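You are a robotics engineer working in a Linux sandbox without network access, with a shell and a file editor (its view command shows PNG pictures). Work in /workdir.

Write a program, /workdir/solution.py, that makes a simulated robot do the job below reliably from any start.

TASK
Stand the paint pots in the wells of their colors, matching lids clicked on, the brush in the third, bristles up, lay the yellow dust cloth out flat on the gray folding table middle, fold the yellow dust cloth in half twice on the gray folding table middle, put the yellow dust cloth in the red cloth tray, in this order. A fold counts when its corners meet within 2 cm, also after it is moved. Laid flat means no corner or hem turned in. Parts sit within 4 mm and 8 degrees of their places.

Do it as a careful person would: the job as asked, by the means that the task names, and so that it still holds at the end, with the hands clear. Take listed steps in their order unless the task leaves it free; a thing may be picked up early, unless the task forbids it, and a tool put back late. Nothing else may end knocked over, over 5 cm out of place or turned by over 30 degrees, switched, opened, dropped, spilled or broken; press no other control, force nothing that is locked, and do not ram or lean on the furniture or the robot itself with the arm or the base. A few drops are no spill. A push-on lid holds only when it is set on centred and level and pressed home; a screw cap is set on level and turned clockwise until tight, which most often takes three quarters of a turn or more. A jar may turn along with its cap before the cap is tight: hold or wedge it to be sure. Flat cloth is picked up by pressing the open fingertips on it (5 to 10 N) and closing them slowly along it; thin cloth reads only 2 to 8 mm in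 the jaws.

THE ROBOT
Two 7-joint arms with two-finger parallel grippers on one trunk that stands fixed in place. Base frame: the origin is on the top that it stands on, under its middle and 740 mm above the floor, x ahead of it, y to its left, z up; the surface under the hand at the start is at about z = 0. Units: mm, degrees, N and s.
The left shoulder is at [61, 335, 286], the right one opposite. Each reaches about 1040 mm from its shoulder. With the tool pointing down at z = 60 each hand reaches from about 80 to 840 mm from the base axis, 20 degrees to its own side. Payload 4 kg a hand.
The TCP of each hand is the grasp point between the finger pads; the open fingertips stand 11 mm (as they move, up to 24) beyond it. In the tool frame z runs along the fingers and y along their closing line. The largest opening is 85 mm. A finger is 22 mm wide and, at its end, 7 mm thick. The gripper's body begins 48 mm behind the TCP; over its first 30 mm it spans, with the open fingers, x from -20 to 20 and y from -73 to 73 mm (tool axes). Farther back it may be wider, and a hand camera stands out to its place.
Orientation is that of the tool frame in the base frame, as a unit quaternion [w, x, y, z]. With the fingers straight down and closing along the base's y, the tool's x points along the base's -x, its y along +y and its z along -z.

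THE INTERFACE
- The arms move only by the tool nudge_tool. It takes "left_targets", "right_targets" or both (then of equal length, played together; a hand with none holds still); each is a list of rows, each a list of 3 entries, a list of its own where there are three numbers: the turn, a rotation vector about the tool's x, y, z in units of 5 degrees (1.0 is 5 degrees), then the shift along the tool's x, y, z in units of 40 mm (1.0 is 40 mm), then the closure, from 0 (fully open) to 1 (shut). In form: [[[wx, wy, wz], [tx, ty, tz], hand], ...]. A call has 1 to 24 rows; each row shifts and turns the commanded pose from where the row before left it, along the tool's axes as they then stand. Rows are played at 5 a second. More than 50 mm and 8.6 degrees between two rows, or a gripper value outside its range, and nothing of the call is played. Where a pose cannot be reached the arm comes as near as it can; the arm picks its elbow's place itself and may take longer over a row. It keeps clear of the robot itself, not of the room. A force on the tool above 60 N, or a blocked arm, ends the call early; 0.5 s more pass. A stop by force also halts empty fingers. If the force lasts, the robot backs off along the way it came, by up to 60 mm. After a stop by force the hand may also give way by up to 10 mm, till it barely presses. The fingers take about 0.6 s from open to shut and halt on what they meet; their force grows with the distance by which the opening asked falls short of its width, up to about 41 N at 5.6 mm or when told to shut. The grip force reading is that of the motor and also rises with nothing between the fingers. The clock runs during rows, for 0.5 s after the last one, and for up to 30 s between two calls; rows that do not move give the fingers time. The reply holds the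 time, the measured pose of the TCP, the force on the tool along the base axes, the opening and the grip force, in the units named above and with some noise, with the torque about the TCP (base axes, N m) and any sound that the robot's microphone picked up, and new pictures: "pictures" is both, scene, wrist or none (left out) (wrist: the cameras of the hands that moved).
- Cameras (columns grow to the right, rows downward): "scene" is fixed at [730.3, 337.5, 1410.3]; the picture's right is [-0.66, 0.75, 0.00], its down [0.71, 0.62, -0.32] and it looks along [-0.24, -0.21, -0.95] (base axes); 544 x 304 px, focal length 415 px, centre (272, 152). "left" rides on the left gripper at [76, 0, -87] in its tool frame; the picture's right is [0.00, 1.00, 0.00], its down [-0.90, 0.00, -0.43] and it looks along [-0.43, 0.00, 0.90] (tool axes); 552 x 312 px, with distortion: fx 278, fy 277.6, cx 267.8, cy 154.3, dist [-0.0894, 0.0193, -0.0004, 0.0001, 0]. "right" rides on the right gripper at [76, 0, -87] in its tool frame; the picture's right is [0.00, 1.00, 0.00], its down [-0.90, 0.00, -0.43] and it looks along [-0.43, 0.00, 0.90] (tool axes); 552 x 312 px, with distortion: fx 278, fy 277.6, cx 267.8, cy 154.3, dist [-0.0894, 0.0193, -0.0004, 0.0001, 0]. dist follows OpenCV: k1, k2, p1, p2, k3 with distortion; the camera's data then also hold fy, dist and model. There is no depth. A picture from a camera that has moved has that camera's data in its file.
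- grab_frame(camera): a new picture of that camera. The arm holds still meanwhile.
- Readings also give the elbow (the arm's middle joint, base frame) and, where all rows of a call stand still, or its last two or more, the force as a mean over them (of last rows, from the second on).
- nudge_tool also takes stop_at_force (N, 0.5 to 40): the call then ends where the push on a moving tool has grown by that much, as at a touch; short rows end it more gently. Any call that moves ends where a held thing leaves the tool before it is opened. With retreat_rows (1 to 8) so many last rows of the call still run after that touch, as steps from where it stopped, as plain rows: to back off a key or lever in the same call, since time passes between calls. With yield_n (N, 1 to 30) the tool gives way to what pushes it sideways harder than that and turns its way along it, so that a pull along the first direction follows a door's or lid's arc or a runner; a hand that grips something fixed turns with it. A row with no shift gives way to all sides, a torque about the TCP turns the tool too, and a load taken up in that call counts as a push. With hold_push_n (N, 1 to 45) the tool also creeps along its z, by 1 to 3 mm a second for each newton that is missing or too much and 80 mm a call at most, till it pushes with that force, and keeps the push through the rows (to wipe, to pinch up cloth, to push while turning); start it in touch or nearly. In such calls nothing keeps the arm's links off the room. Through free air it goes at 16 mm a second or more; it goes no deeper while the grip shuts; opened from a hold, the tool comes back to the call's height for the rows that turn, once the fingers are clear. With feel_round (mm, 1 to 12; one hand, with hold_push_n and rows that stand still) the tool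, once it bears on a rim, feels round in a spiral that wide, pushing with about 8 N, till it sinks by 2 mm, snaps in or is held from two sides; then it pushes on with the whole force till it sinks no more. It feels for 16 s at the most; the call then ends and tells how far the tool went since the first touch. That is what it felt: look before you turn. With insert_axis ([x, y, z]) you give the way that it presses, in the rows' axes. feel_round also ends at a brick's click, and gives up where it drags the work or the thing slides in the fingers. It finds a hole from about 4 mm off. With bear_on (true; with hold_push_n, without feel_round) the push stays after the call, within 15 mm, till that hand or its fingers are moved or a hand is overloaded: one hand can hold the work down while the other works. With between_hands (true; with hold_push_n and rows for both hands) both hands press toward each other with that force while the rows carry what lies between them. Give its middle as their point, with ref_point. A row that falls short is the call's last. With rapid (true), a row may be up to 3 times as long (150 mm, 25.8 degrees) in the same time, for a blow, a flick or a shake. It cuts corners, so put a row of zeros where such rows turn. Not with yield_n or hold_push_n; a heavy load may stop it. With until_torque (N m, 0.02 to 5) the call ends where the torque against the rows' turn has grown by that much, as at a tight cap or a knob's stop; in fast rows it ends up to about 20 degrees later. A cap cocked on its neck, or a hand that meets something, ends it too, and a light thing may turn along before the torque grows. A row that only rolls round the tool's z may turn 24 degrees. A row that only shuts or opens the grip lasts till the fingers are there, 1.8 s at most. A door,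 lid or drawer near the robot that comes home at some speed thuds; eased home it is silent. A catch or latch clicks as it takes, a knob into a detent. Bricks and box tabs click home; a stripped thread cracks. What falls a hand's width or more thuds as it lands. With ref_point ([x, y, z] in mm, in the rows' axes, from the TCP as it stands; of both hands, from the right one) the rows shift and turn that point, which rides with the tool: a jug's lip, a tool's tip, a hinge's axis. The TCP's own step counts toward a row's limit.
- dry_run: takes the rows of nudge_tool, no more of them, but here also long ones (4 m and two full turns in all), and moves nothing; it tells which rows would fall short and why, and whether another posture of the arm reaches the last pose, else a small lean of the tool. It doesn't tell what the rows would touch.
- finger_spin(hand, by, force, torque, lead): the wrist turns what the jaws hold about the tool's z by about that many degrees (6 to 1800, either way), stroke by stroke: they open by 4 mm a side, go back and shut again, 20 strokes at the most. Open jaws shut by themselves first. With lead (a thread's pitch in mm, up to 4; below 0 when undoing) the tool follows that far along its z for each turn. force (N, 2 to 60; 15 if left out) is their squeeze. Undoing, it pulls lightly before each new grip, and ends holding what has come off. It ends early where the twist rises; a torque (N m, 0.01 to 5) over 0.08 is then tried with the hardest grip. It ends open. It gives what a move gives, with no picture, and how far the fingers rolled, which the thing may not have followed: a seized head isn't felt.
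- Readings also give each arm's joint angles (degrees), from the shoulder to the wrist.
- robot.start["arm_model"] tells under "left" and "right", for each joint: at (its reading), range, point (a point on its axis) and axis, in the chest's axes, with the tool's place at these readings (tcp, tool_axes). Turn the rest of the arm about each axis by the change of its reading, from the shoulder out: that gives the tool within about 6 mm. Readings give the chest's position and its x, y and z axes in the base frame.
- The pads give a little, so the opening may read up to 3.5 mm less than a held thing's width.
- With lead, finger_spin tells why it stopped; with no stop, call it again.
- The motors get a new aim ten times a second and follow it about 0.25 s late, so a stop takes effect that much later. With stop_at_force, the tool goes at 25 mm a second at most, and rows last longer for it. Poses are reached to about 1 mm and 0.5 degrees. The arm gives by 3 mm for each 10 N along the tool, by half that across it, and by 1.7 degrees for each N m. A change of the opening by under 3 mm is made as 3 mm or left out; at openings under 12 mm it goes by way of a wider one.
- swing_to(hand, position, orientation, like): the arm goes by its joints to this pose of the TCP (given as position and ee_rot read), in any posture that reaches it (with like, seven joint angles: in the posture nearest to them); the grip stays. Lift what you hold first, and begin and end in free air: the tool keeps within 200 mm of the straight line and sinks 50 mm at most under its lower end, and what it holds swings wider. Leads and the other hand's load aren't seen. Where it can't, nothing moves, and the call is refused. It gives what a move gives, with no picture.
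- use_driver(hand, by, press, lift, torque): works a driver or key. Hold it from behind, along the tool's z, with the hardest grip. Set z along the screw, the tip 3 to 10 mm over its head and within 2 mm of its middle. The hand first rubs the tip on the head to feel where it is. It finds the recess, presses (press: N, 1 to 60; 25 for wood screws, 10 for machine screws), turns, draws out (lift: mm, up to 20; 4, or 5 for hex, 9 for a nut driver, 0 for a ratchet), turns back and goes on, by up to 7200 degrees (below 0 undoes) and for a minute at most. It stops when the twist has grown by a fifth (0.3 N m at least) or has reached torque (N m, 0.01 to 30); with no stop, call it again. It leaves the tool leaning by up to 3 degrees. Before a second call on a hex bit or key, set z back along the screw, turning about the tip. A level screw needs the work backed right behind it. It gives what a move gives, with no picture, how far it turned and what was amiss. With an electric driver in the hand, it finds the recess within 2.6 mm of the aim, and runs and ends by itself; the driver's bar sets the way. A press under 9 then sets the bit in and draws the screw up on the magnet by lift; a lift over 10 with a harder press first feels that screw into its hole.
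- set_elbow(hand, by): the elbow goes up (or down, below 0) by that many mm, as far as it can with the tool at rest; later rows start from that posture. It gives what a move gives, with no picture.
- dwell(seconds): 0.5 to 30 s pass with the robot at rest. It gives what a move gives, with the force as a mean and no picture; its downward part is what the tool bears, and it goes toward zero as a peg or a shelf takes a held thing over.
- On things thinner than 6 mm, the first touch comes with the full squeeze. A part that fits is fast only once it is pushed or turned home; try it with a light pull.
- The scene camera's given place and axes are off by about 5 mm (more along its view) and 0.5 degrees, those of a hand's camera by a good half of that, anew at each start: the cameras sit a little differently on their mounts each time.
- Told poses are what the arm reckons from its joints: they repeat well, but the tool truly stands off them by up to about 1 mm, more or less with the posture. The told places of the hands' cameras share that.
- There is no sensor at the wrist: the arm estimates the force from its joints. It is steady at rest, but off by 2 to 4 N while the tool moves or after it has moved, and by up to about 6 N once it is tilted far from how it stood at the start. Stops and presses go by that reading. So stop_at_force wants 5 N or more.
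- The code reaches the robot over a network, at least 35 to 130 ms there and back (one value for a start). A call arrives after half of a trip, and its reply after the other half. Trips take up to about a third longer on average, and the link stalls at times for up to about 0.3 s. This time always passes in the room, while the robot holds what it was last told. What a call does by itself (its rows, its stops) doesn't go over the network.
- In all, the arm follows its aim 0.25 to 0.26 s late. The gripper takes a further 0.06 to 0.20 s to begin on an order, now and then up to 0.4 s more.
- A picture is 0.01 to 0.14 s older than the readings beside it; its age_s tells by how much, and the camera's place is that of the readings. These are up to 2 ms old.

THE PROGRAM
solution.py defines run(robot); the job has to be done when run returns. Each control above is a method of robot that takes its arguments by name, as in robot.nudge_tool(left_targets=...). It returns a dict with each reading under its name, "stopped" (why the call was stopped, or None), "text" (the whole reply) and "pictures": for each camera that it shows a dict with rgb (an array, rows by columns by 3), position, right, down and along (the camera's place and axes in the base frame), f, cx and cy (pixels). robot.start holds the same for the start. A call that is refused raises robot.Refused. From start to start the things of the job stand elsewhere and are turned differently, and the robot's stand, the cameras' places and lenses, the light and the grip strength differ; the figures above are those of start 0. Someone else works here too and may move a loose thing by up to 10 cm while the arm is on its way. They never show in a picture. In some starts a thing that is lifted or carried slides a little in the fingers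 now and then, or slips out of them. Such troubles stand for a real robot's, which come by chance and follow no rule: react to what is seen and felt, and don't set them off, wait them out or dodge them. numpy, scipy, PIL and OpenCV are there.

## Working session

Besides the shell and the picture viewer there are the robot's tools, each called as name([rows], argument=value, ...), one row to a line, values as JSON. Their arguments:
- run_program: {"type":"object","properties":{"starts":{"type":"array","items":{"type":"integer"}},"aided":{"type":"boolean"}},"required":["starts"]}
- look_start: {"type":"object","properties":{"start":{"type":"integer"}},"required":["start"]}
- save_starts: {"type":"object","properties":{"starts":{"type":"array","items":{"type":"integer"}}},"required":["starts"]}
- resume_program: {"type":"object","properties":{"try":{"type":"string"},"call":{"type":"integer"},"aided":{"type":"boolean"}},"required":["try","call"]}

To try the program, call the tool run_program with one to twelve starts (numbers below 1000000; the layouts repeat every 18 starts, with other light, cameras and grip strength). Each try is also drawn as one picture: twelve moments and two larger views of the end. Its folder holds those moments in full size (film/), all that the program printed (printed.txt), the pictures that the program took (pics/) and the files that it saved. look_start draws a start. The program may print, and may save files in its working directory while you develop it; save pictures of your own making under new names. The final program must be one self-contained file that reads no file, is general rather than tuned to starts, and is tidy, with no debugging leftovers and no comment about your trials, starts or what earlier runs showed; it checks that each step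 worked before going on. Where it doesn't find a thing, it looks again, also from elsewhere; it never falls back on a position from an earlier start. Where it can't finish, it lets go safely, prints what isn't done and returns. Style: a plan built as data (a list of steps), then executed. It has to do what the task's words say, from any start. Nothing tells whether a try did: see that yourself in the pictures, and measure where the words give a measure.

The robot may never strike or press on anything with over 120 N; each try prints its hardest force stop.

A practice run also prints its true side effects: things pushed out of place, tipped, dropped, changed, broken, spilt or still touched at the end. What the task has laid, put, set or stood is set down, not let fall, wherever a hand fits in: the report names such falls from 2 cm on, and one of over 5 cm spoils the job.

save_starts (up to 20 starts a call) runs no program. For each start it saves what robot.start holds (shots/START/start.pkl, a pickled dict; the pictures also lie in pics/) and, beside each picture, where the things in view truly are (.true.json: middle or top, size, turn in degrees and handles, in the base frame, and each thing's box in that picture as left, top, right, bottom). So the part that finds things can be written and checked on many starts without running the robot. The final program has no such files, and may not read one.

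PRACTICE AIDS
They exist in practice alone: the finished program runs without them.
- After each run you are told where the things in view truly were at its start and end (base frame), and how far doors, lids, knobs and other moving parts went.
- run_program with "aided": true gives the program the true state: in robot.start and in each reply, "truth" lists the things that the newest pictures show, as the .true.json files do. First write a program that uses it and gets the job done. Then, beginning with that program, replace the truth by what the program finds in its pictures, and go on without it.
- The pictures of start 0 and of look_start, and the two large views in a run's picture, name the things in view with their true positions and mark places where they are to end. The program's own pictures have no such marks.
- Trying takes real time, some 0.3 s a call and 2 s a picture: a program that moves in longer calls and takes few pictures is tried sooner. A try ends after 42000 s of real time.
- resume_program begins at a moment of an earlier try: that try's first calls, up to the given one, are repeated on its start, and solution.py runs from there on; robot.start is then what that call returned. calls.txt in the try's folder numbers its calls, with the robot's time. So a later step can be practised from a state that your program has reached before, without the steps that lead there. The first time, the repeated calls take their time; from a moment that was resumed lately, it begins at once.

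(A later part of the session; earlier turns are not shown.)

```bash
cd /workdir; cat src/h_work.py
```

```text
# ---------------------------------------------------------------- the steps with the cloth
# A folded cloth's outline is kept in one order. Folded once: an open corner, the two ends of the crease, the other open
# corner. Folded twice: the second crease's open end, the cloth's centre, the first crease's ends, the corners that meet.

HALF, QUARTER = np.array([274.0, 167.0]), np.array([168.0, 139.0])


def ordered(quad, like):
    """The corners of a four-sided figure in the order of those of a like one."""
    orders = [np.roll(quad[::step], shift, 0) for step in (1, -1) for shift in range(4)]
    return min(orders, key=lambda order: ((order - order.mean(0) - like + like.mean(0)) ** 2).sum())


class ClothWork:
    """Spreading, folding and stowing the cloth; each step ends with a look at what it has done."""
    BIAS = (0.0, 0.0)
    QUARTER_LIMITS = (30, 30, 25)
    STAGES = [((46, 0), (46, 0)), ((46, 22), (68, 0)), ((76, 0),)]
    SECOND_LEAN = (-12, -24, -34, -38, -38, -38, -38)
    OVERHANG, FACE_LEAN, TRAY_LEAN = 34.0, 70.0, 25.0

    def __init__(self, scene):
        self.scene, self.body, self.handler = scene, scene.body, ClothHandler(scene)
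        self.near, self.corners, self.first_fold = None, None, None
        self.loose = None                                   # where the top layer of a folded cloth can be taken
        self.misses = 0
        self.random = np.random.default_rng(0)

    def see(self, height, corners=None, z=2.0):
        """The cloth from above, whole if it can be had; it is sought all over the table if need be."""
        body, scene, yaw = self.body, self.scene, 0.0
        if corners is not None:
            self.near, yaw = corners.mean(0), np.clip(wrap(box_round(corners)[1] + 90, 180), -60, 60)
        if rows_between(body.right.aim, body.rest_pose(body.right)) > 0.5:
            body.travel({body.right: body.rest_pose(body.right)})
        spots, sheet = [spot[0] for spot in SURVEY + FURTHER], None
        for attempt in range(len(spots)):
            view = scene.look(self.near, height, yaw, ahead=0.17 * height)
            try:
                sheet = Sheet(view, self.near, z=z)
            except Trouble:
                self.near, height = np.array(spots[attempt], float), 500
                continue
            self.near = sheet.centre
            if sheet.whole or attempt >= 3:
                return sheet
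            height, yaw = min(height + 50, 560), (yaw, 30, -30)[attempt]
        raise Trouble("the cloth was not found")

    # ------------------------------------------------------------ spreading

    @staticmethod
    def corner_grip(corner, side):
        """The pinch near a corner that closes along its first or its second side."""
        along, turn = corner.sides[side], (1, -1)[side]
        angle = np.clip((corner.sides[1] - corner.sides[0]) % 360, 30, 90)
        depth = 30 + 12 / math.tan(math.radians(angle))
        return Grip(corner.xy + heading(along) * depth + heading(along + 90 * turn) * 12, along, 40, 15, slant=45 * turn)

    def edge_hold(self, grips, span, body):
        """The hold by two points of the cloth's edge. The wider they are apart, the less hangs below them."""
        length = min(np.prod(CLOTH) / (span + 29), CLOTH[0] + 10)
        return Lay(grips, span, length - 49, 30, max(span + 27, CLOTH[1] - 30), body, nearest=230,
                   lean=(Lay.LEAN / 2, Lay.LEAN, Lay.LEAN, Lay.LEAN, 0, 0), strict=6,
                   then=lambda flight: [self.first_hold(flight.shape)])

    def corner_holds(self, sheet, luck):
        """Ways to hang the cloth by a hem or by one corner, each with its promise, the most promising first."""
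        holds = []
        for (worth, a, b, length), sides in itertools.product(sheet.hems(), ((1, 0), (0, 0), (1, 1))):
            grips, askew = [self.corner_grip(a, sides[0]), self.corner_grip(b, sides[1])], sides != (1, 0)
            holds.append((worth * 0.45 ** askew, self.edge_hold(grips, length - 29 - 18 * askew, bearing(b.xy - a.xy) + 90)))
        for corner, side in itertools.product(sheet.corners()[:6], (0, 1)):
            grip = self.corner_grip(corner, side)
            holds.append((0.005 + 0.03 * corner.trust,
                          Lay([grip], 0, math.hypot(*CLOTH) - 45, 30, 200, grip.heading + grip.slant, stray=3, nearest=280)))
        if sheet.folded and self.loose is not None:
            holds = [(worth / (1 + (apart(np.mean([grip.xy for grip in hold.grips], 0), self.loose) / 45) ** 4), hold)
                     for worth, hold in holds]
        return sorted(((worth * self.random.uniform(luck, 1), hold) for worth, hold in holds), key=lambda pair: -pair[0])

    def spread(self, sheet, luck):
        """Lifts the cloth and lays it down anew; gives its corners as they are meant to lie, or None."""
        handler, least, flight = self.handler, math.inf, None
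        for worth, hold in self.corner_holds(sheet, luck):
            doubt = -25 * math.log(worth + 1e-9)
            if doubt + 8 > least:
                break
            option = handler.plan(hold)
            if option and doubt + option.cost < least:
                least, flight = doubt + option.cost, option
        if not flight:
            raise Trouble("no corner of the cloth can be reached")
        if handler.pinch(flight, 9).min() < 1.9:
            return handler.put_back(flight)
        handler.glide(flight)
        handler.set_down(flight)
        return flight.shape

    def lay_flat(self):
        scene, shape = self.scene, None
        scene.heap = []
        self.near = scene.middle + (40, -30) if self.near is None else self.near
        scene.tray.find(scene.look(scene.tray.xy, 400, -20, ahead=60))
        for attempt in range(12):
            sheet = self.see(480, shape)
            if sheet.fits(CLOTH, *((7, 10, 7.5) if attempt < 3 else (12, 12, 8))) and self.handler.outside(sheet.quad()) < 0.3:
                self.first_fold = self.handler.plan(self.first_hold(sheet.quad()))
                if self.first_fold and self.first_fold.cost < FORBIDDEN / 2:
                    return
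            shape = self.spread(sheet, 1.0 if attempt < 2 and (shape is not None or not attempt) else 0.3)
        raise Trouble("the cloth does not come to lie flat")

    # ------------------------------------------------------------ folding

    @staticmethod
    def middle_hold(a, b, length, opening, inset=14, **how):
        """The hold by the two ends of a line across the middle of a cloth of this length."""
        line = unit(b - a)
        grips = [Grip(xy, bearing(line) + 90, opening, upright=7) for xy in (a + line * inset, b - line * inset)]
        return Hold(grips, apart(a, b) - 2 * inset - 2, (length - opening) / 2, opening / 2 - 4, apart(a, b), **how)

    def first_hold(self, corners):
        """The hold by the middles of the long sides."""
        def second_holds(flight):
            half = flight.shape[[3, 0, 1, 2]]
            return [self.second_hold(spun(half - half.mean(0), turn) + half.mean(0) - (abs(turn) * 1.5, 0)) for turn in (0, -5, 5)]

        corners = np.roll(corners, -int(apart(corners[1], corners[2]) > apart(corners[0], corners[1])), 0)
        opening, inset = ((46, 14), (46, 17), (40, 14))[self.misses % 3]
        return self.middle_hold(corners[:2].mean(0), corners[2:].mean(0), CLOTH[0], opening, inset,
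                                lean=(-15, -34, -38), bias=self.BIAS[0], then=second_holds)

    def second_hold(self, half, opening=FULL_OPEN, inset=14):
        """The hold by the middles of the open side and of the crease."""
        def turn_to_edge(flight):
            corners = self.landed_quarter(flight)
            return (wrap(120 - bearing(corners[3] - corners[1])) / 110) ** 2

        return self.middle_hold(half[[0, 3]].mean(0), half[1:3].mean(0), CLOTH[1], opening, inset,
                                lean=self.SECOND_LEAN, bias=self.BIAS[1], after=turn_to_edge)

    @staticmethod
    def landed_quarter(flight):
        open_end = flight.part(-1)[0][0]
        first = apart(open_end, flight.shape[0]) < apart(open_end, flight.shape[1])
        return flight.shape[[0, 1, 2, 3] if first else [1, 0, 3, 2]]

    def fold_once(self):
        flight = self.first_fold
        if self.handler.pinch(flight, 8).min() < 2.2:
            self.misses += 1
            self.handler.put_back(flight)
            raise Trouble("the middles of the cloth's sides could not be taken")
        self.handler.glide(flight)
        self.handler.let_go(flight)
        self.check_half(flight.shape[[3, 0, 1, 2]])

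    def check_half(self, corners):
        sheet = self.see(360, corners)
        self.corners = ordered(sheet.quad(), corners)
        self.loose = self.corners[[0, 3]].mean(0)
        if not sheet.fits(HALF, 12, 12, 10):
            raise Trouble("the first fold is not true")

    def press_crease(self):
        a, b = self.corners[1:3]
        line, outward = unit(b - a), unit(a + b - self.corners[0] - self.corners[3])
        self.handler.pat(np.linspace(a + line * 13, b - line * 13, 10) - outward * 7, outward)
        self.check_half(self.corners)

    def take_both_layers(self):
        """Pinches the cloth that is folded once; the jaws' readings tell whether they hold both layers."""
        for stages in self.STAGES:
            flight = self.handler.plan(self.second_hold(self.corners, 46 + 30 * (len(stages) < 3)))
            if flight:
                held = self.handler.gather(flight, stages, 10)
                if held[0] > 4.15 and held[1] > 2.5 and held.max() < 9.5:
                    return flight
                self.handler.put_back(flight)
                self.check_half(self.corners)
        raise Trouble("both layers of the cloth could not be taken")

    def fold_again(self):
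        flight = self.take_both_layers()
        self.handler.glide(flight)
        self.handler.let_go(flight)
        sheet = self.see(260, flight.shape, 3)
        self.corners = ordered(sheet.quad(), self.landed_quarter(flight))
        self.loose = self.corners[3]
        if not sheet.fits(QUARTER, *self.QUARTER_LIMITS):
            raise Trouble("the second fold is not true")

    def press_second_crease(self):
        a, b = self.corners[:2]
        line, outward = unit(b - a), unit(a + b - self.corners[2] - self.corners[3])
        self.handler.pat(np.linspace(a + line * 13, b - line * 13, 6) - outward * 9, outward, 5.0)
        self.corners = ordered(self.see(260, self.corners, 3).quad(), self.corners)

    # ------------------------------------------------------------ into the tray

    def slide_to_edge(self):
        """Slides the folded cloth till the corners that meet stand out over the table's left edge."""
        edge, shape = self.scene.middle[1] + HALF_TABLE[1], self.corners - self.corners[3]
        shape = spun(shape, 120 - bearing(-shape[1]))
        for short in (14, 0, 0, 0):
            goal = shape + (400, edge + self.OVERHANG - short)
            self.handler.drag(self.corners, goal)
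            quad = ordered(self.see(260, goal, 3).quad(), goal)
            self.corners = spun(shape - shape[1], bearing(quad[0] - quad[1] + quad[3] - quad[2])
                                - bearing(shape[0] - shape[1] + shape[3] - shape[2])) + quad[1]
            if abs(self.corners[3, 1] - edge - self.OVERHANG) < 4:
                return
        raise Trouble("the cloth did not come to the table's edge")

    def tray_flight(self):
        """The hand's keys from the grip on the corners that meet, over the table and down into the tray."""
        tray, corners, hand = self.scene.tray, self.corners, self.body.left
        outward = unit(corners[3] - corners[1])
        facing, edge = bearing(outward), self.scene.middle[1] + HALF_TABLE[1]
        grip = corners[3] - outward * (corners[3, 1] - edge - 11 * abs(outward[0]) - 4) / outward[1]
        drop, slant = apart(grip, corners[1]), wrap(facing - bearing(corners[3] - corners[2]))
        ways, costs = [], []
        for turn, side, hanging, landing in itertools.product(range(4), (-90, 90), (20, 32, 44), (self.TRAY_LEAN, 16)):
            yaw = tray.yaw + 90 * turn
            course = facing + wrap(yaw + slant - facing)
            ahead, slack = heading(course), (np.roll(tray.INSIDE, turn) - QUARTER) / 2
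            end = tray.xy + ahead * (drop - math.hypot(*QUARTER) / 2) \
                - spun((slack - np.minimum(20, slack)) * np.sign(heading(slant)), yaw)
            rise = ((0, 4, self.FACE_LEAN), (5, 50, self.FACE_LEAN - 15), (50, 160, 40), (110, drop + 125, 20))
            glide = ((drop + 26, drop + 125, hanging), (drop + 26, drop + 50, hanging), (drop - 6, drop + 2, hanging),
                     (drop / 2 - 16, drop / 2 + 4, (hanging + landing) / 2), (18, 38, landing), (0, 12, landing))
            ways.append([tip_pose(grip - outward * back, z, facing + side, -outward * lean) for back, z, lean in rise]
                        + [tip_pose(end - ahead * back, z, course + side, -ahead * lean) for back, z, lean in glide])
            costs.append(abs(hanging - 30) / 20 + (self.TRAY_LEAN - landing) / 2 + turn % 2)
        costs = self.body.rate({hand: np.array(ways)}) + costs
        if costs.min() >= FORBIDDEN:
            raise Trouble("no way into the tray")
        return np.array(ways[np.argmin(costs)]), outward

    def stow(self):
        body, hand, tray = self.body, self.body.left, self.scene.tray
        tray.find(self.scene.look(tray.xy, 400, -20, ahead=60))
        self.slide_to_edge()
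        keys, outward = self.tray_flight()
        beside = moved(keys[0], outward * 55, opening=70)
        body.travel({hand: moved(beside, dz=135)})
        body.play_out(Path(hand).to(beside).to(moved(keys[0], opening=70), speed=70).wait(1))
        body.play_out(Path(hand).grip(14, 4).grip(0).wait(2))
        if hand.opening < 2.5:
            body.play_out(Path(hand).grip(70, 3).to(beside, speed=70).up(135))
            raise Trouble("the fingers missed the folded cloth")
        body.play_out(Path(hand).through([keys[1:3]], 110).through([keys[3:5]], 190).through([keys[5:6]], 120).wait(5))
        body.play_out(Path(hand).through([keys[6:8]], 130).through([keys[8:]], 80).wait(1))
        axes, loose = axes_of(hand.aim), moved(hand.aim, opening=32)
        loose[:3] += axes[:, 1] * np.sign(axes[2, 1]) * 14
        body.play_out(Path(hand).to(loose, rows=3).wait(2))
        body.play_out(Path(hand).to(loose - np.r_[axes[:, 2] * 45, np.zeros(4)], speed=70).up(90))
        inside = rectangle(tray.xy, tray.yaw, *tray.INSIDE)
        quad = self.see(280, inside, tray.FLOOR + 3).quad()
        i = int(np.argmin([apart(corner, tip_of(keys[-1])) for corner in quad]))
        outward = unit(quad[i] - quad[i - 2])
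        self.handler.pat(np.array([quad[i] - outward * depth for depth in (44, 29, 14)]), outward, tray.FLOOR + 5)
        if not self.see(280, inside, tray.FLOOR + 3).fits(QUARTER, 20, 20, 20):
            raise Trouble("the cloth does not lie folded in the tray")
```

```bash
cd /workdir; cat src/i_main.py src/f_sheet.py src/dev.py src/x8.py src/dev2.py; cat build.sh ev.sh ev2.sh
```

```text
# ---------------------------------------------------------------- the job

@dataclasses.dataclass
class Step:
    """A step of the job. Where it fails, the job goes on from the step that is named, or else from the next one."""
    words: str
    action: object
    back_to: str = None
    vital: bool = False


def make_plan(scene):
    parts, cloth = PartHandler(scene), ClothWork(scene)
    flat = "lay the cloth out flat"
    return [Step("find the things", scene.survey, "find the things", vital=True),
            *[Step(words, functools.partial(parts.fit_in, name)) for words, name in (
                ("stand the cream pot in its well", "cream pot"), ("stand the green pot in its well", "green pot"),
                ("click the cream lid on", "cream lid"), ("click the green lid on", "green lid"),
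                ("stand the brush in the third well", "brush"))],
            Step(flat, cloth.lay_flat, flat, vital=True),
            Step("fold the cloth in half", cloth.fold_once, flat, vital=True),
            Step("press the crease", cloth.press_crease, flat, vital=True),
            Step("fold the cloth in half again", cloth.fold_again, flat, vital=True),
            Step("press the second crease", cloth.press_second_crease, flat, vital=True),
            Step("put the cloth in the tray", cloth.stow, flat, vital=True)]


def clear_away(body):
    """Lowers whatever the hands still hold, lets go and takes them up out of the way."""
    for hand in body.hands:
        with contextlib.suppress(Trouble, body.robot.Refused):
            if hand.aim[6] < 5 and hand.opening > 0.8:
                body.play(Path(hand).up(min(-1, 20 - tip_of(hand.aim)[2]), speed=25), stop_at_force=8)
            if hand.aim[6] < 40 or tip_of(hand.aim)[2] < SAFE_HEIGHT:
                body.play(Path(hand).grip(max(44, hand.aim[6]), 3).up(max(1, SAFE_HEIGHT - tip_of(hand.aim)[2])))


def execute(plan, body, repeats=7):
    """Goes through the plan; gives the steps that are not done."""
    index, undone = 0, []
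    while index < len(plan):
        step = plan[index]
        try:
            step.action()
        except (Trouble, body.robot.Refused) as trouble:
            print(f"{step.words}: {trouble}")
            clear_away(body)
            if step.back_to and repeats:
                index, repeats = [other.words for other in plan].index(step.back_to), repeats - 1
                continue
            if step.vital:
                return undone + plan[index:]
            undone.append(step)
        index += 1
    return undone


def run(robot):
    body = Body(robot)
    undone = execute(make_plan(Scene(body)), body)
    clear_away(body)
    print("not done: " + "; ".join(step.words for step in undone) if undone else "all done")


# ---------------------------------------------------------------- seeing the cloth

CLOTH = np.array([333.0, 272.0])


def fit_line(points):
    """A point on the line through these points, its direction, and how far they stray from it."""
    dx, dy, x, y = cv2.fitLine(np.float32(points), cv2.DIST_HUBER, 0.7, 0.01, 0.01)[:, 0].astype(float)
    along = np.array([dx, dy]) * np.sign(np.array([dx, dy]) @ (points[-1] - points[0]))
    return np.array([x, y]), along, float(np.std((points - (x, y)) @ across(along)))


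def crossing(first, second):
    normal = across(second[1])
    return first[0] + first[1] * ((second[0] - first[0]) @ normal) / (first[1] @ normal + 1e-9)


@dataclasses.dataclass(eq=False)
class Corner:
    """A point of the outline that may be one of the cloth's corners."""
    xy: np.ndarray
    sides: tuple                # the headings in which the outline leaves it, anticlockwise and clockwise
    index: int
    trust: float


class Sheet:
    """The cloth as one picture shows it from above: its outline runs anticlockwise, a point to each mm."""

    def __init__(self, view, near, reach=330, z=2.0):
        self.grid, colours, seen = view.plan(z, near, reach, 1.0)
        self.shade = colours[..., 0]
        red, blue = colours[..., 1], colours[..., 2]
        yellow = (blue < -0.52) & (red < 0.6) & (red < -0.45 * blue) & seen
        sheen = (blue < -0.27) & (red < -0.5 * blue) & (red > 0) & (self.shade > 0) & seen
        sheen &= closed(yellow, 12) | closed(yellow | opened(sheen & ~yellow, 4), 5)
        found = blobs(opened(closed(yellow | sheen, 2), 2), 2500)
        if not found:
            raise Trouble("the cloth is not in sight")
        self.mask = ndimage.binary_fill_holes(found[0])
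        border = max(cv2.findContours(self.mask.astype(np.uint8), cv2.RETR_EXTERNAL, cv2.CHAIN_APPROX_NONE)[0], key=len)[:, 0]
        self.whole = ndimage.minimum_filter(seen, 9, mode="constant")[border[:, 1], border[:, 0]].mean() > 0.985
        points = ndimage.gaussian_filter1d(self.grid[border[:, 1], border[:, 0]], 1.5, axis=0, mode="wrap")
        points = points[::int(np.sign(cv2.contourArea(np.float32(points), True)))]
        run = np.r_[0, np.cumsum(np.linalg.norm(np.diff(points, axis=0), axis=1))]
        self.outline = np.array([np.interp(np.arange(run[-1]), run, column) for column in points.T]).T
        self.area, self.centre = float(self.mask.sum()), self.grid[self.mask].mean(0)

    def stretch(self, first, last):
        return self.outline.take(np.arange(first, last), 0, mode="wrap")

    def quad(self):
        """The four-sided figure that fits the outline; its first side is a long one."""
        box = rectangle(*box_round(self.outline))[::-1]
        box = np.roll(box, int(apart(box[0], box[1]) < apart(box[1], box[2])), 0)
        lines = []
        for a, b in zip(box, np.roll(box, -1, 0)):
            along, depth = ((self.outline - a) @ np.c_[unit(b - a), across(unit(b - a))]).T
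            mine = (depth < 45) & (along > 14) & (along < apart(a, b) - 14)
            lines.append(fit_line(self.outline[mine][np.argsort(along[mine])]) if mine.sum() > 20 else (a, unit(b - a)))
        return np.array([crossing(lines[i - 1], lines[i]) for i in range(4)])

    def flaws(self, size):
        """How far the outline is from a rectangle of this size, in mm: in its length, its width, and at its worst point."""
        quad = self.quad()
        lengths = np.linalg.norm(np.roll(quad, -1, 0) - quad, axis=1)
        sides = np.array([block(a, b, 0, 0) for a, b in zip(quad, np.roll(quad, 1, 0))])
        cut = np.linalg.norm(self.outline[:, None] - quad, axis=2).min(0)
        return np.r_[abs(lengths.reshape(2, 2) - size).max(0), max(cut.max() - 2, plan_gap(self.outline, sides).min(1).max())]

    def fits(self, size, *limits):
        return bool(np.all(self.flaws(size) < limits))

    @property
    def folded(self):
        """Whether it is small and square like a cloth that is folded."""
        return self.area < 0.6 * np.prod(CLOTH) and self.area > 0.88 * np.prod(box_round(self.outline)[2:])

    def roughness(self, region):
        """The steepest changes of shade within a region, in per cent for each mm."""
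        slopes = np.hypot(*np.gradient(cv2.GaussianBlur(self.shade, (0, 0), 1.8)))
        return 100 * float(np.percentile(slopes[region], 97)) if region.any() else math.inf

    def inside(self, margin):
        return cv2.distanceTransform(self.mask.astype(np.uint8), cv2.DIST_L2, 3) > margin

    def corners(self):
        """The outline's points that look most like a corner lying flat: sharp, square, straight-sided and smooth."""
        before, after = (np.roll(self.outline, step, 0) - self.outline for step in (14, -14))
        angles = np.degrees(np.arctan2(after[:, 0] * before[:, 1] - after[:, 1] * before[:, 0], (after * before).sum(1))) % 360
        inside, corners = self.inside(4), []
        for i in np.flatnonzero((angles == ndimage.minimum_filter1d(angles, 41, mode="wrap")) & (angles < 135)):
            first, second = fit_line(self.stretch(i - 30, i - 4)), fit_line(self.stretch(i + 5, i + 31))
            angle = 180 - wrap(bearing(second[1]) - bearing(first[1]))
            blunt = min(apart(crossing(first, second), self.outline[i]), 8.0)
            inward = bearing(second[1] - first[1])
            rough = self.roughness(inside & (np.linalg.norm(self.grid - self.outline[i], axis=2) < 42))
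            doubt = ((angle - 90) / 22) ** 2 + (max(0.0, blunt - 2) / 2.5) ** 2 + ((first[2] + second[2]) / 1.2) ** 2 \
                + min(3.0, (rough / 2.5) ** 2)
            corners.append(Corner(self.outline[i] - heading(inward) * min(blunt, 2.5),
                                  (bearing(second[1]), bearing(-first[1])), i, math.exp(-doubt / 2)))
        return sorted(corners, key=lambda corner: -corner.trust)

    def hem_end(self, index, trust, last):
        """A plain point of the outline, to stand in for the first or the last corner of a hem."""
        along = bearing(fit_line(self.stretch(index - 15, index + 16))[1]) + 90 * last
        return Corner(self.outline[index % len(self.outline)], (along, along + 90), index, trust)

    def hems(self):
        """Stretches of the outline that may each be one hem: how likely that is, its two ends, and its true length."""
        corners, round_it, hems = self.corners()[:6], len(self.outline), []
        pairs = list(itertools.permutations(corners, 2))
        for corner, (length, trust) in itertools.product(corners[:3], ((220, 0.04), (190, 0.02), (160, 0.008))):
            pairs += [(corner, self.hem_end(corner.index + length, trust, True)),
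                      (self.hem_end(corner.index - length, trust, False), corner)]
        before, after = (np.roll(self.outline, step, 0) for step in (40, -40))
        chords = (after - before) / np.linalg.norm(after - before, axis=1, keepdims=True)
        dents = ((self.outline - before) * chords[:, ::-1] * [-1, 1]).sum(1)
        for a, b in pairs:
            gap, length = apart(a.xy, b.xy), (b.index - a.index) % round_it
            if gap < 110 or length > 420:
                continue
            side = CLOTH[int(length < 305)]
            dent = max(0.0, dents.take(np.arange(a.index + 25, a.index + length - 25), mode="wrap").max() - 3)
            between = max([0.0] + [corner.trust for corner in corners if 20 < (corner.index - a.index) % round_it < length - 20])
            worth = math.sqrt(max(a.trust, 0.005) * max(b.trust, 0.005)) * min(1.0, length / 200) ** 2 \
                + 0.3 * math.exp(-((gap - side) / 16) ** 2) * (length < gap * 1.04 and a in corners and b in corners)
            worth *= (1.0 if side == CLOTH[1] else 0.6 * math.exp(-(max(0, length - 345) / 30) ** 2)) \
                / (1 + (dent / 9) ** 2) / (1 + (between / 0.25) ** 2)
            hems.append((worth, a, b, side if min(a.trust, b.trust) > 0.1 and length > 160 else min(side, length)))
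        return hems

# ---------------------------------------------------------------- DEV
import pickle, time, os, sys, traceback
np.set_printoptions(precision=1, suppress=True, linewidth=200)
_play, _swing = Body.play, Body.swing
START = int(os.getcwd().split('start')[-1].split('_')[0]) if 'start' in os.getcwd().split('/')[-1] else -1
def log(*a):
    with open('log.txt', 'a') as f: _print(*a, file=f)
_print = print
def print(*a):
    log('PRINT', *a); _print(*a)
def _state(self, h, want):
    log('    ', h.side[0], ' '.join(f'{v:.1f}' for v in h.pose), '| err', ' '.join(f'{v:.1f}' for v in (h.pose - want)[:4]), '| F', ' '.join(f'{v:.1f}' for v in h.force), '| q', *np.degrees(h.joints).round().astype(int))
def _text(self):
    extra = [l for l in self.reply['text'].split('\n') if not l.startswith(('left', 'right', 'chest', 'clock', 'stopped', 'stops so'))]
    if extra: log('     TEXT', extra)
def _who(n=2):
    f, names = sys._getframe(n), []
    while f and len(names) < 3: names.append(f.f_code.co_name); f = f.f_back
    return '<'.join(names)
def _logged(self, path, **o):
    t = time.time(); want = dict(zip(path.hands, path.ends()))
    r = _play(self, path, **o)
    log(f"[{self.reply['clock']:.1f}] {_who()} rows {len(path.rows[path.hands[0]])-1} real {time.time()-t:.0f} {o or ''} {(r or '')[:110]}")
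    for h in path.hands: _state(self, h, want[h])
    _text(self)
    return r
def _swung(self, hand, goal):
    t = time.time(); r = _swing(self, hand, goal)
    log(f"[{self.reply['clock']:.1f}] SWING real {time.time()-t:.0f} {r or ''}"); _state(self, hand, goal); _text(self)
    return r
_arrived = Body.arrived
def _elbowed(self, goals):
    q = {h: h.joints.copy() for h in goals}; t = self.reply['clock']; r = _arrived(self, goals)
    if t != self.reply['clock'] or not r: log(f"[{self.reply['clock']:.1f}] ELBOW", '' if r else 'ASTRAY', *[f'{h.side} {np.degrees(q[h]).round()} -> {np.degrees(h.joints).round()}' for h in goals])
    return r
Body.play, Body.swing, Body.arrived = _logged, _swung, _elbowed
SHOTS = []
class Spy:
    """keeps every picture with the truth beside it"""
    def __init__(self, robot): self.r = robot; self.scene = None; self.tag = ''
    def __getattr__(self, n): return getattr(self.r, n)
    def grab_frame(self, camera):
        r = self.r.grab_frame(camera=camera); T = {t['name']: t for t in r.get('truth', [])}; sc = self.scene
        sh = dict(n=len(SHOTS), tag=self.tag or _who(3), camera=camera, pic=r['pictures'][camera], truth=T, opening={h.side: h.opening for h in sc.body.hands}, poses={h.side: h.pose.copy() for h in sc.body.hands},
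                  mount=sc.mount.copy(), gray=sc.gray, pose=sc.hand.pose.copy(), clock=sc.body.reply['clock'])
        SHOTS.append(dict(truth=T, tag=sh['tag'])); self.tag = ''
        with open('shots.pk', 'ab') as f: pickle.dump(sh, f)
        c = T.get('yellow dust cloth')
        log('SHOT', sh['n'], sh['tag'], *(('CLOTH', np.array(c['own_corners']).astype(int).tolist(), 'open', c['lies_open'], 'top', c['top_z']) if c else ()))
        return r
def spied(robot):
    spy = Spy(robot); init = Scene.__init__
    def __init__(self, body): init(self, body); spy.scene = self
    Scene.__init__ = __init__
    return spy
def last(name):
    return next((s['truth'][name] for s in SHOTS[::-1] if name in s['truth']), None)
LIST = [38, 46, 63, 50, 20, 28, 45, 53, 19, 48, 64, 35]
CAP = 600
def vary(V):
    S = ClothWork.STAGES; ClothWork.STAGES = S[V % 3:] + S[:V % 3]
    log('VARIANT', ClothWork.STAGES[0])
class Cap(BaseException): pass
_run, _take = run, Body.take
def _capped(self, reply):
    r = _take(self, reply)
    if reply['clock'] > CAP: raise Cap()
    return r
Body.take = _capped
LAY = {}
def cloth_line(tag):
    c = SHOTS[-1]['truth'].get('yellow dust cloth')
    if not c: return f'{tag} no truth'
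    C = np.array(c['own_corners']); d = lambda i, j: int(round(np.linalg.norm(C[i] - C[j])))
    D = {f'{i}{j}': d(i, j) for i, j in ((0, 3), (1, 2), (0, 1), (2, 3), (0, 2), (1, 3))}
    if max(D.values()) < 90:
        ds = f'SPREAD {max(D.values())}'
        if len(LAY.get('order', ())) == 4:
            R = C[LAY['order']]; C = R; ds += f" T{LAY['top']}"
            if 'frame' in LAY: X = ((R[:, :2] - R[1, :2]) @ LAY['frame']).round().astype(int); ds += f' OB,IT,OT-IB {X[[0, 2, 3]].tolist()}'.replace(', ', ',')
    else: ds = ' '.join(f'{k}:{v}' for k, v in D.items() if (v < 70 or min(D.values()) >= 70) and (c['lies_open'] < .8 or k not in ('02', '13')))
    return f"{tag} n{len(SHOTS) - 1} open {c['lies_open']} top {c['top_z']:.0f} z {str(C[:, 2].astype(int).tolist()).replace(' ', '')} {ds}"
def watch(cls, name, shoot=None, show=None, before=None):
    f = getattr(cls, name)
    def g(self, *a, **k):
        if before: before(self, *a)
        r = f(self, *a, **k)
        cams = shoot(self, *a) if shoot else ()
        for cam in cams:
            self.body.robot.tag = name; self.body.robot.grab_frame(camera=cam)
        log('EV', round(self.body.reply['clock']), name, show(self, r, *a) if show else '', cloth_line('|') if cams or name == 'see' else '')
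        return r
    setattr(cls, name, g)
def _sheet(self, s, *a):
    size = CLOTH if s.area > 60000 or a[0] > 400 else HALF if s.area > 34000 else QUARTER; l = s.flaws(size).round().astype(int); q = s.quad(); L = np.linalg.norm(np.roll(q, -1, 0) - q, axis=1).round().astype(int).tolist()
    return f"{'' if s.whole else 'PART '}{L} worst {l[2]}".replace(', ', ',')
def _at(grips):
    c = last('yellow dust cloth'); C = np.array(c['own_corners'])[:, :2] if c else np.zeros((4, 2))
    return ' '.join(f'{np.argmin(d)}@{d.min():.0f}' for g in grips for d in [np.linalg.norm(C - g.xy, axis=1)])
def _before(self, fl, force, *more):
    h = fl.hold; c = last('yellow dust cloth'); LAY['at'] = _at(h.grips) if isinstance(h, Lay) else ''
    if not isinstance(h, Lay) and c:
        C = np.array(c['own_corners'])[:, :2]; k = fl.part(0)[0]; u = heading(fl.course - (k[5, 3] - k[0, 3])); back = [i for i in range(4) if (C[i] - C.mean(0)) @ u < 0]
        if force == 8: LAY['top'] = back
        else:
            top = LAY['top']; LAY['order'] = [i for t, b in ((1, 0), (0, 0), (0, 1), (1, 1)) for i in range(4) if (i in top) == t and (i in back) == b]
            u = heading(fl.course); toward = unit(tip_of(fl.part(0)[1][-1])[:2] - tip_of(k[-1])[:2]); LAY['frame'] = np.c_[u, toward]
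_both = lambda s, fl, *a: [h.side for h in fl.keys]
_open = lambda s, r, fl, *a: str([h.opening for h in fl.keys])
watch(ClothWork, 'see', show=_sheet)
watch(ClothHandler, 'pinch', _both, before=_before, show=lambda s, r, fl, f: f'{r} {"".join(h.side[0] for h in fl.keys)} o{fl.hold.grips[0].opening:.0f} {LAY["at"]} span {fl.hold.span:.0f} cost {fl.cost:.0f} at {fl.shape.mean(0).round().astype(int)} c{fl.course:.0f}')
watch(ClothHandler, 'gather', _both, before=_before, show=lambda s, r, fl, st, f: f'{r} {"".join(h.side[0] for h in fl.keys)} {st} cost {fl.cost:.0f} at {fl.shape.mean(0).round().astype(int)} c{fl.course:.0f}')
def _mark(self, tag):
    for h in self.body.hands: self.body.robot.tag = tag; self.body.robot.grab_frame(camera=h.side)
ClothHandler.mark = _mark
watch(ClothHandler, 'glide', lambda s, fl: _both(s, fl)[:1], show=_open)
watch(ClothHandler, 'put_back')
watch(ClothHandler, 'pat')
watch(ClothHandler, 'drag', before=lambda *a: LAY.pop('frame', 0))
_out = Body.play_out
def _outed(self, path):
    r = _out(self, path); who = _who(2)
    if who.startswith('stow'):
        for h in path.hands: self.robot.tag = 'in ' + who.split('<')[0]; self.robot.grab_frame(camera=h.side)
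        log('EV', who.split('<')[0], [h.opening for h in path.hands], 'LEFT' if r else '', cloth_line('|'))
    elif r: log('EV left the tool', who)
    return r
Body.play_out = _outed
def run(robot):
    vary(LIST.index(START) if START in LIST else 0)
    try: _run(spied(robot))
    except Cap: log('EV CAP'); _print('CAP')
    except Exception: log('CRASH', traceback.format_exc()); _print('CRASH')
#!/bin/bash
# usage: build.sh [extra files...]
cd /workdir; cat src/[a-z]_*.py "$@" > solution.py; python3 -c "import ast;ast.parse(open('solution.py').read())"
#!/bin/bash
# ev.sh RUN [starts]: condensed events
run=$1; shift
for d in ${@:-$(ls -d runs/${run}_start* | grep -v '\.' | sed 's/.*start//' | sort -n)}; do echo "== $d (L$((d%18))) $(grep VARIANT runs/${run}_start$d/log.txt | cut -c9-)"; grep -E "^(${EVS:-EV}|PRINT|CRASH)" runs/${run}_start$d/log.txt | sed 's/^EV //' | cut -c1-${W:-190}; done
#!/bin/bash
run=$1; shift
./ev.sh $run "$@" | grep -vE "^[0-9]+ (glide|pat|put_back) *(\[[0-9., ]*\] \| .* 03:[0-9]{3}.*)?$" | sed -E 's/ open [0-9.]+ top/ t/; s/ cost / $/; s/ span / s/; s/ worst / w/' | awk '/ pinch /{sub(/ \|.*/,"")} {print}'
```

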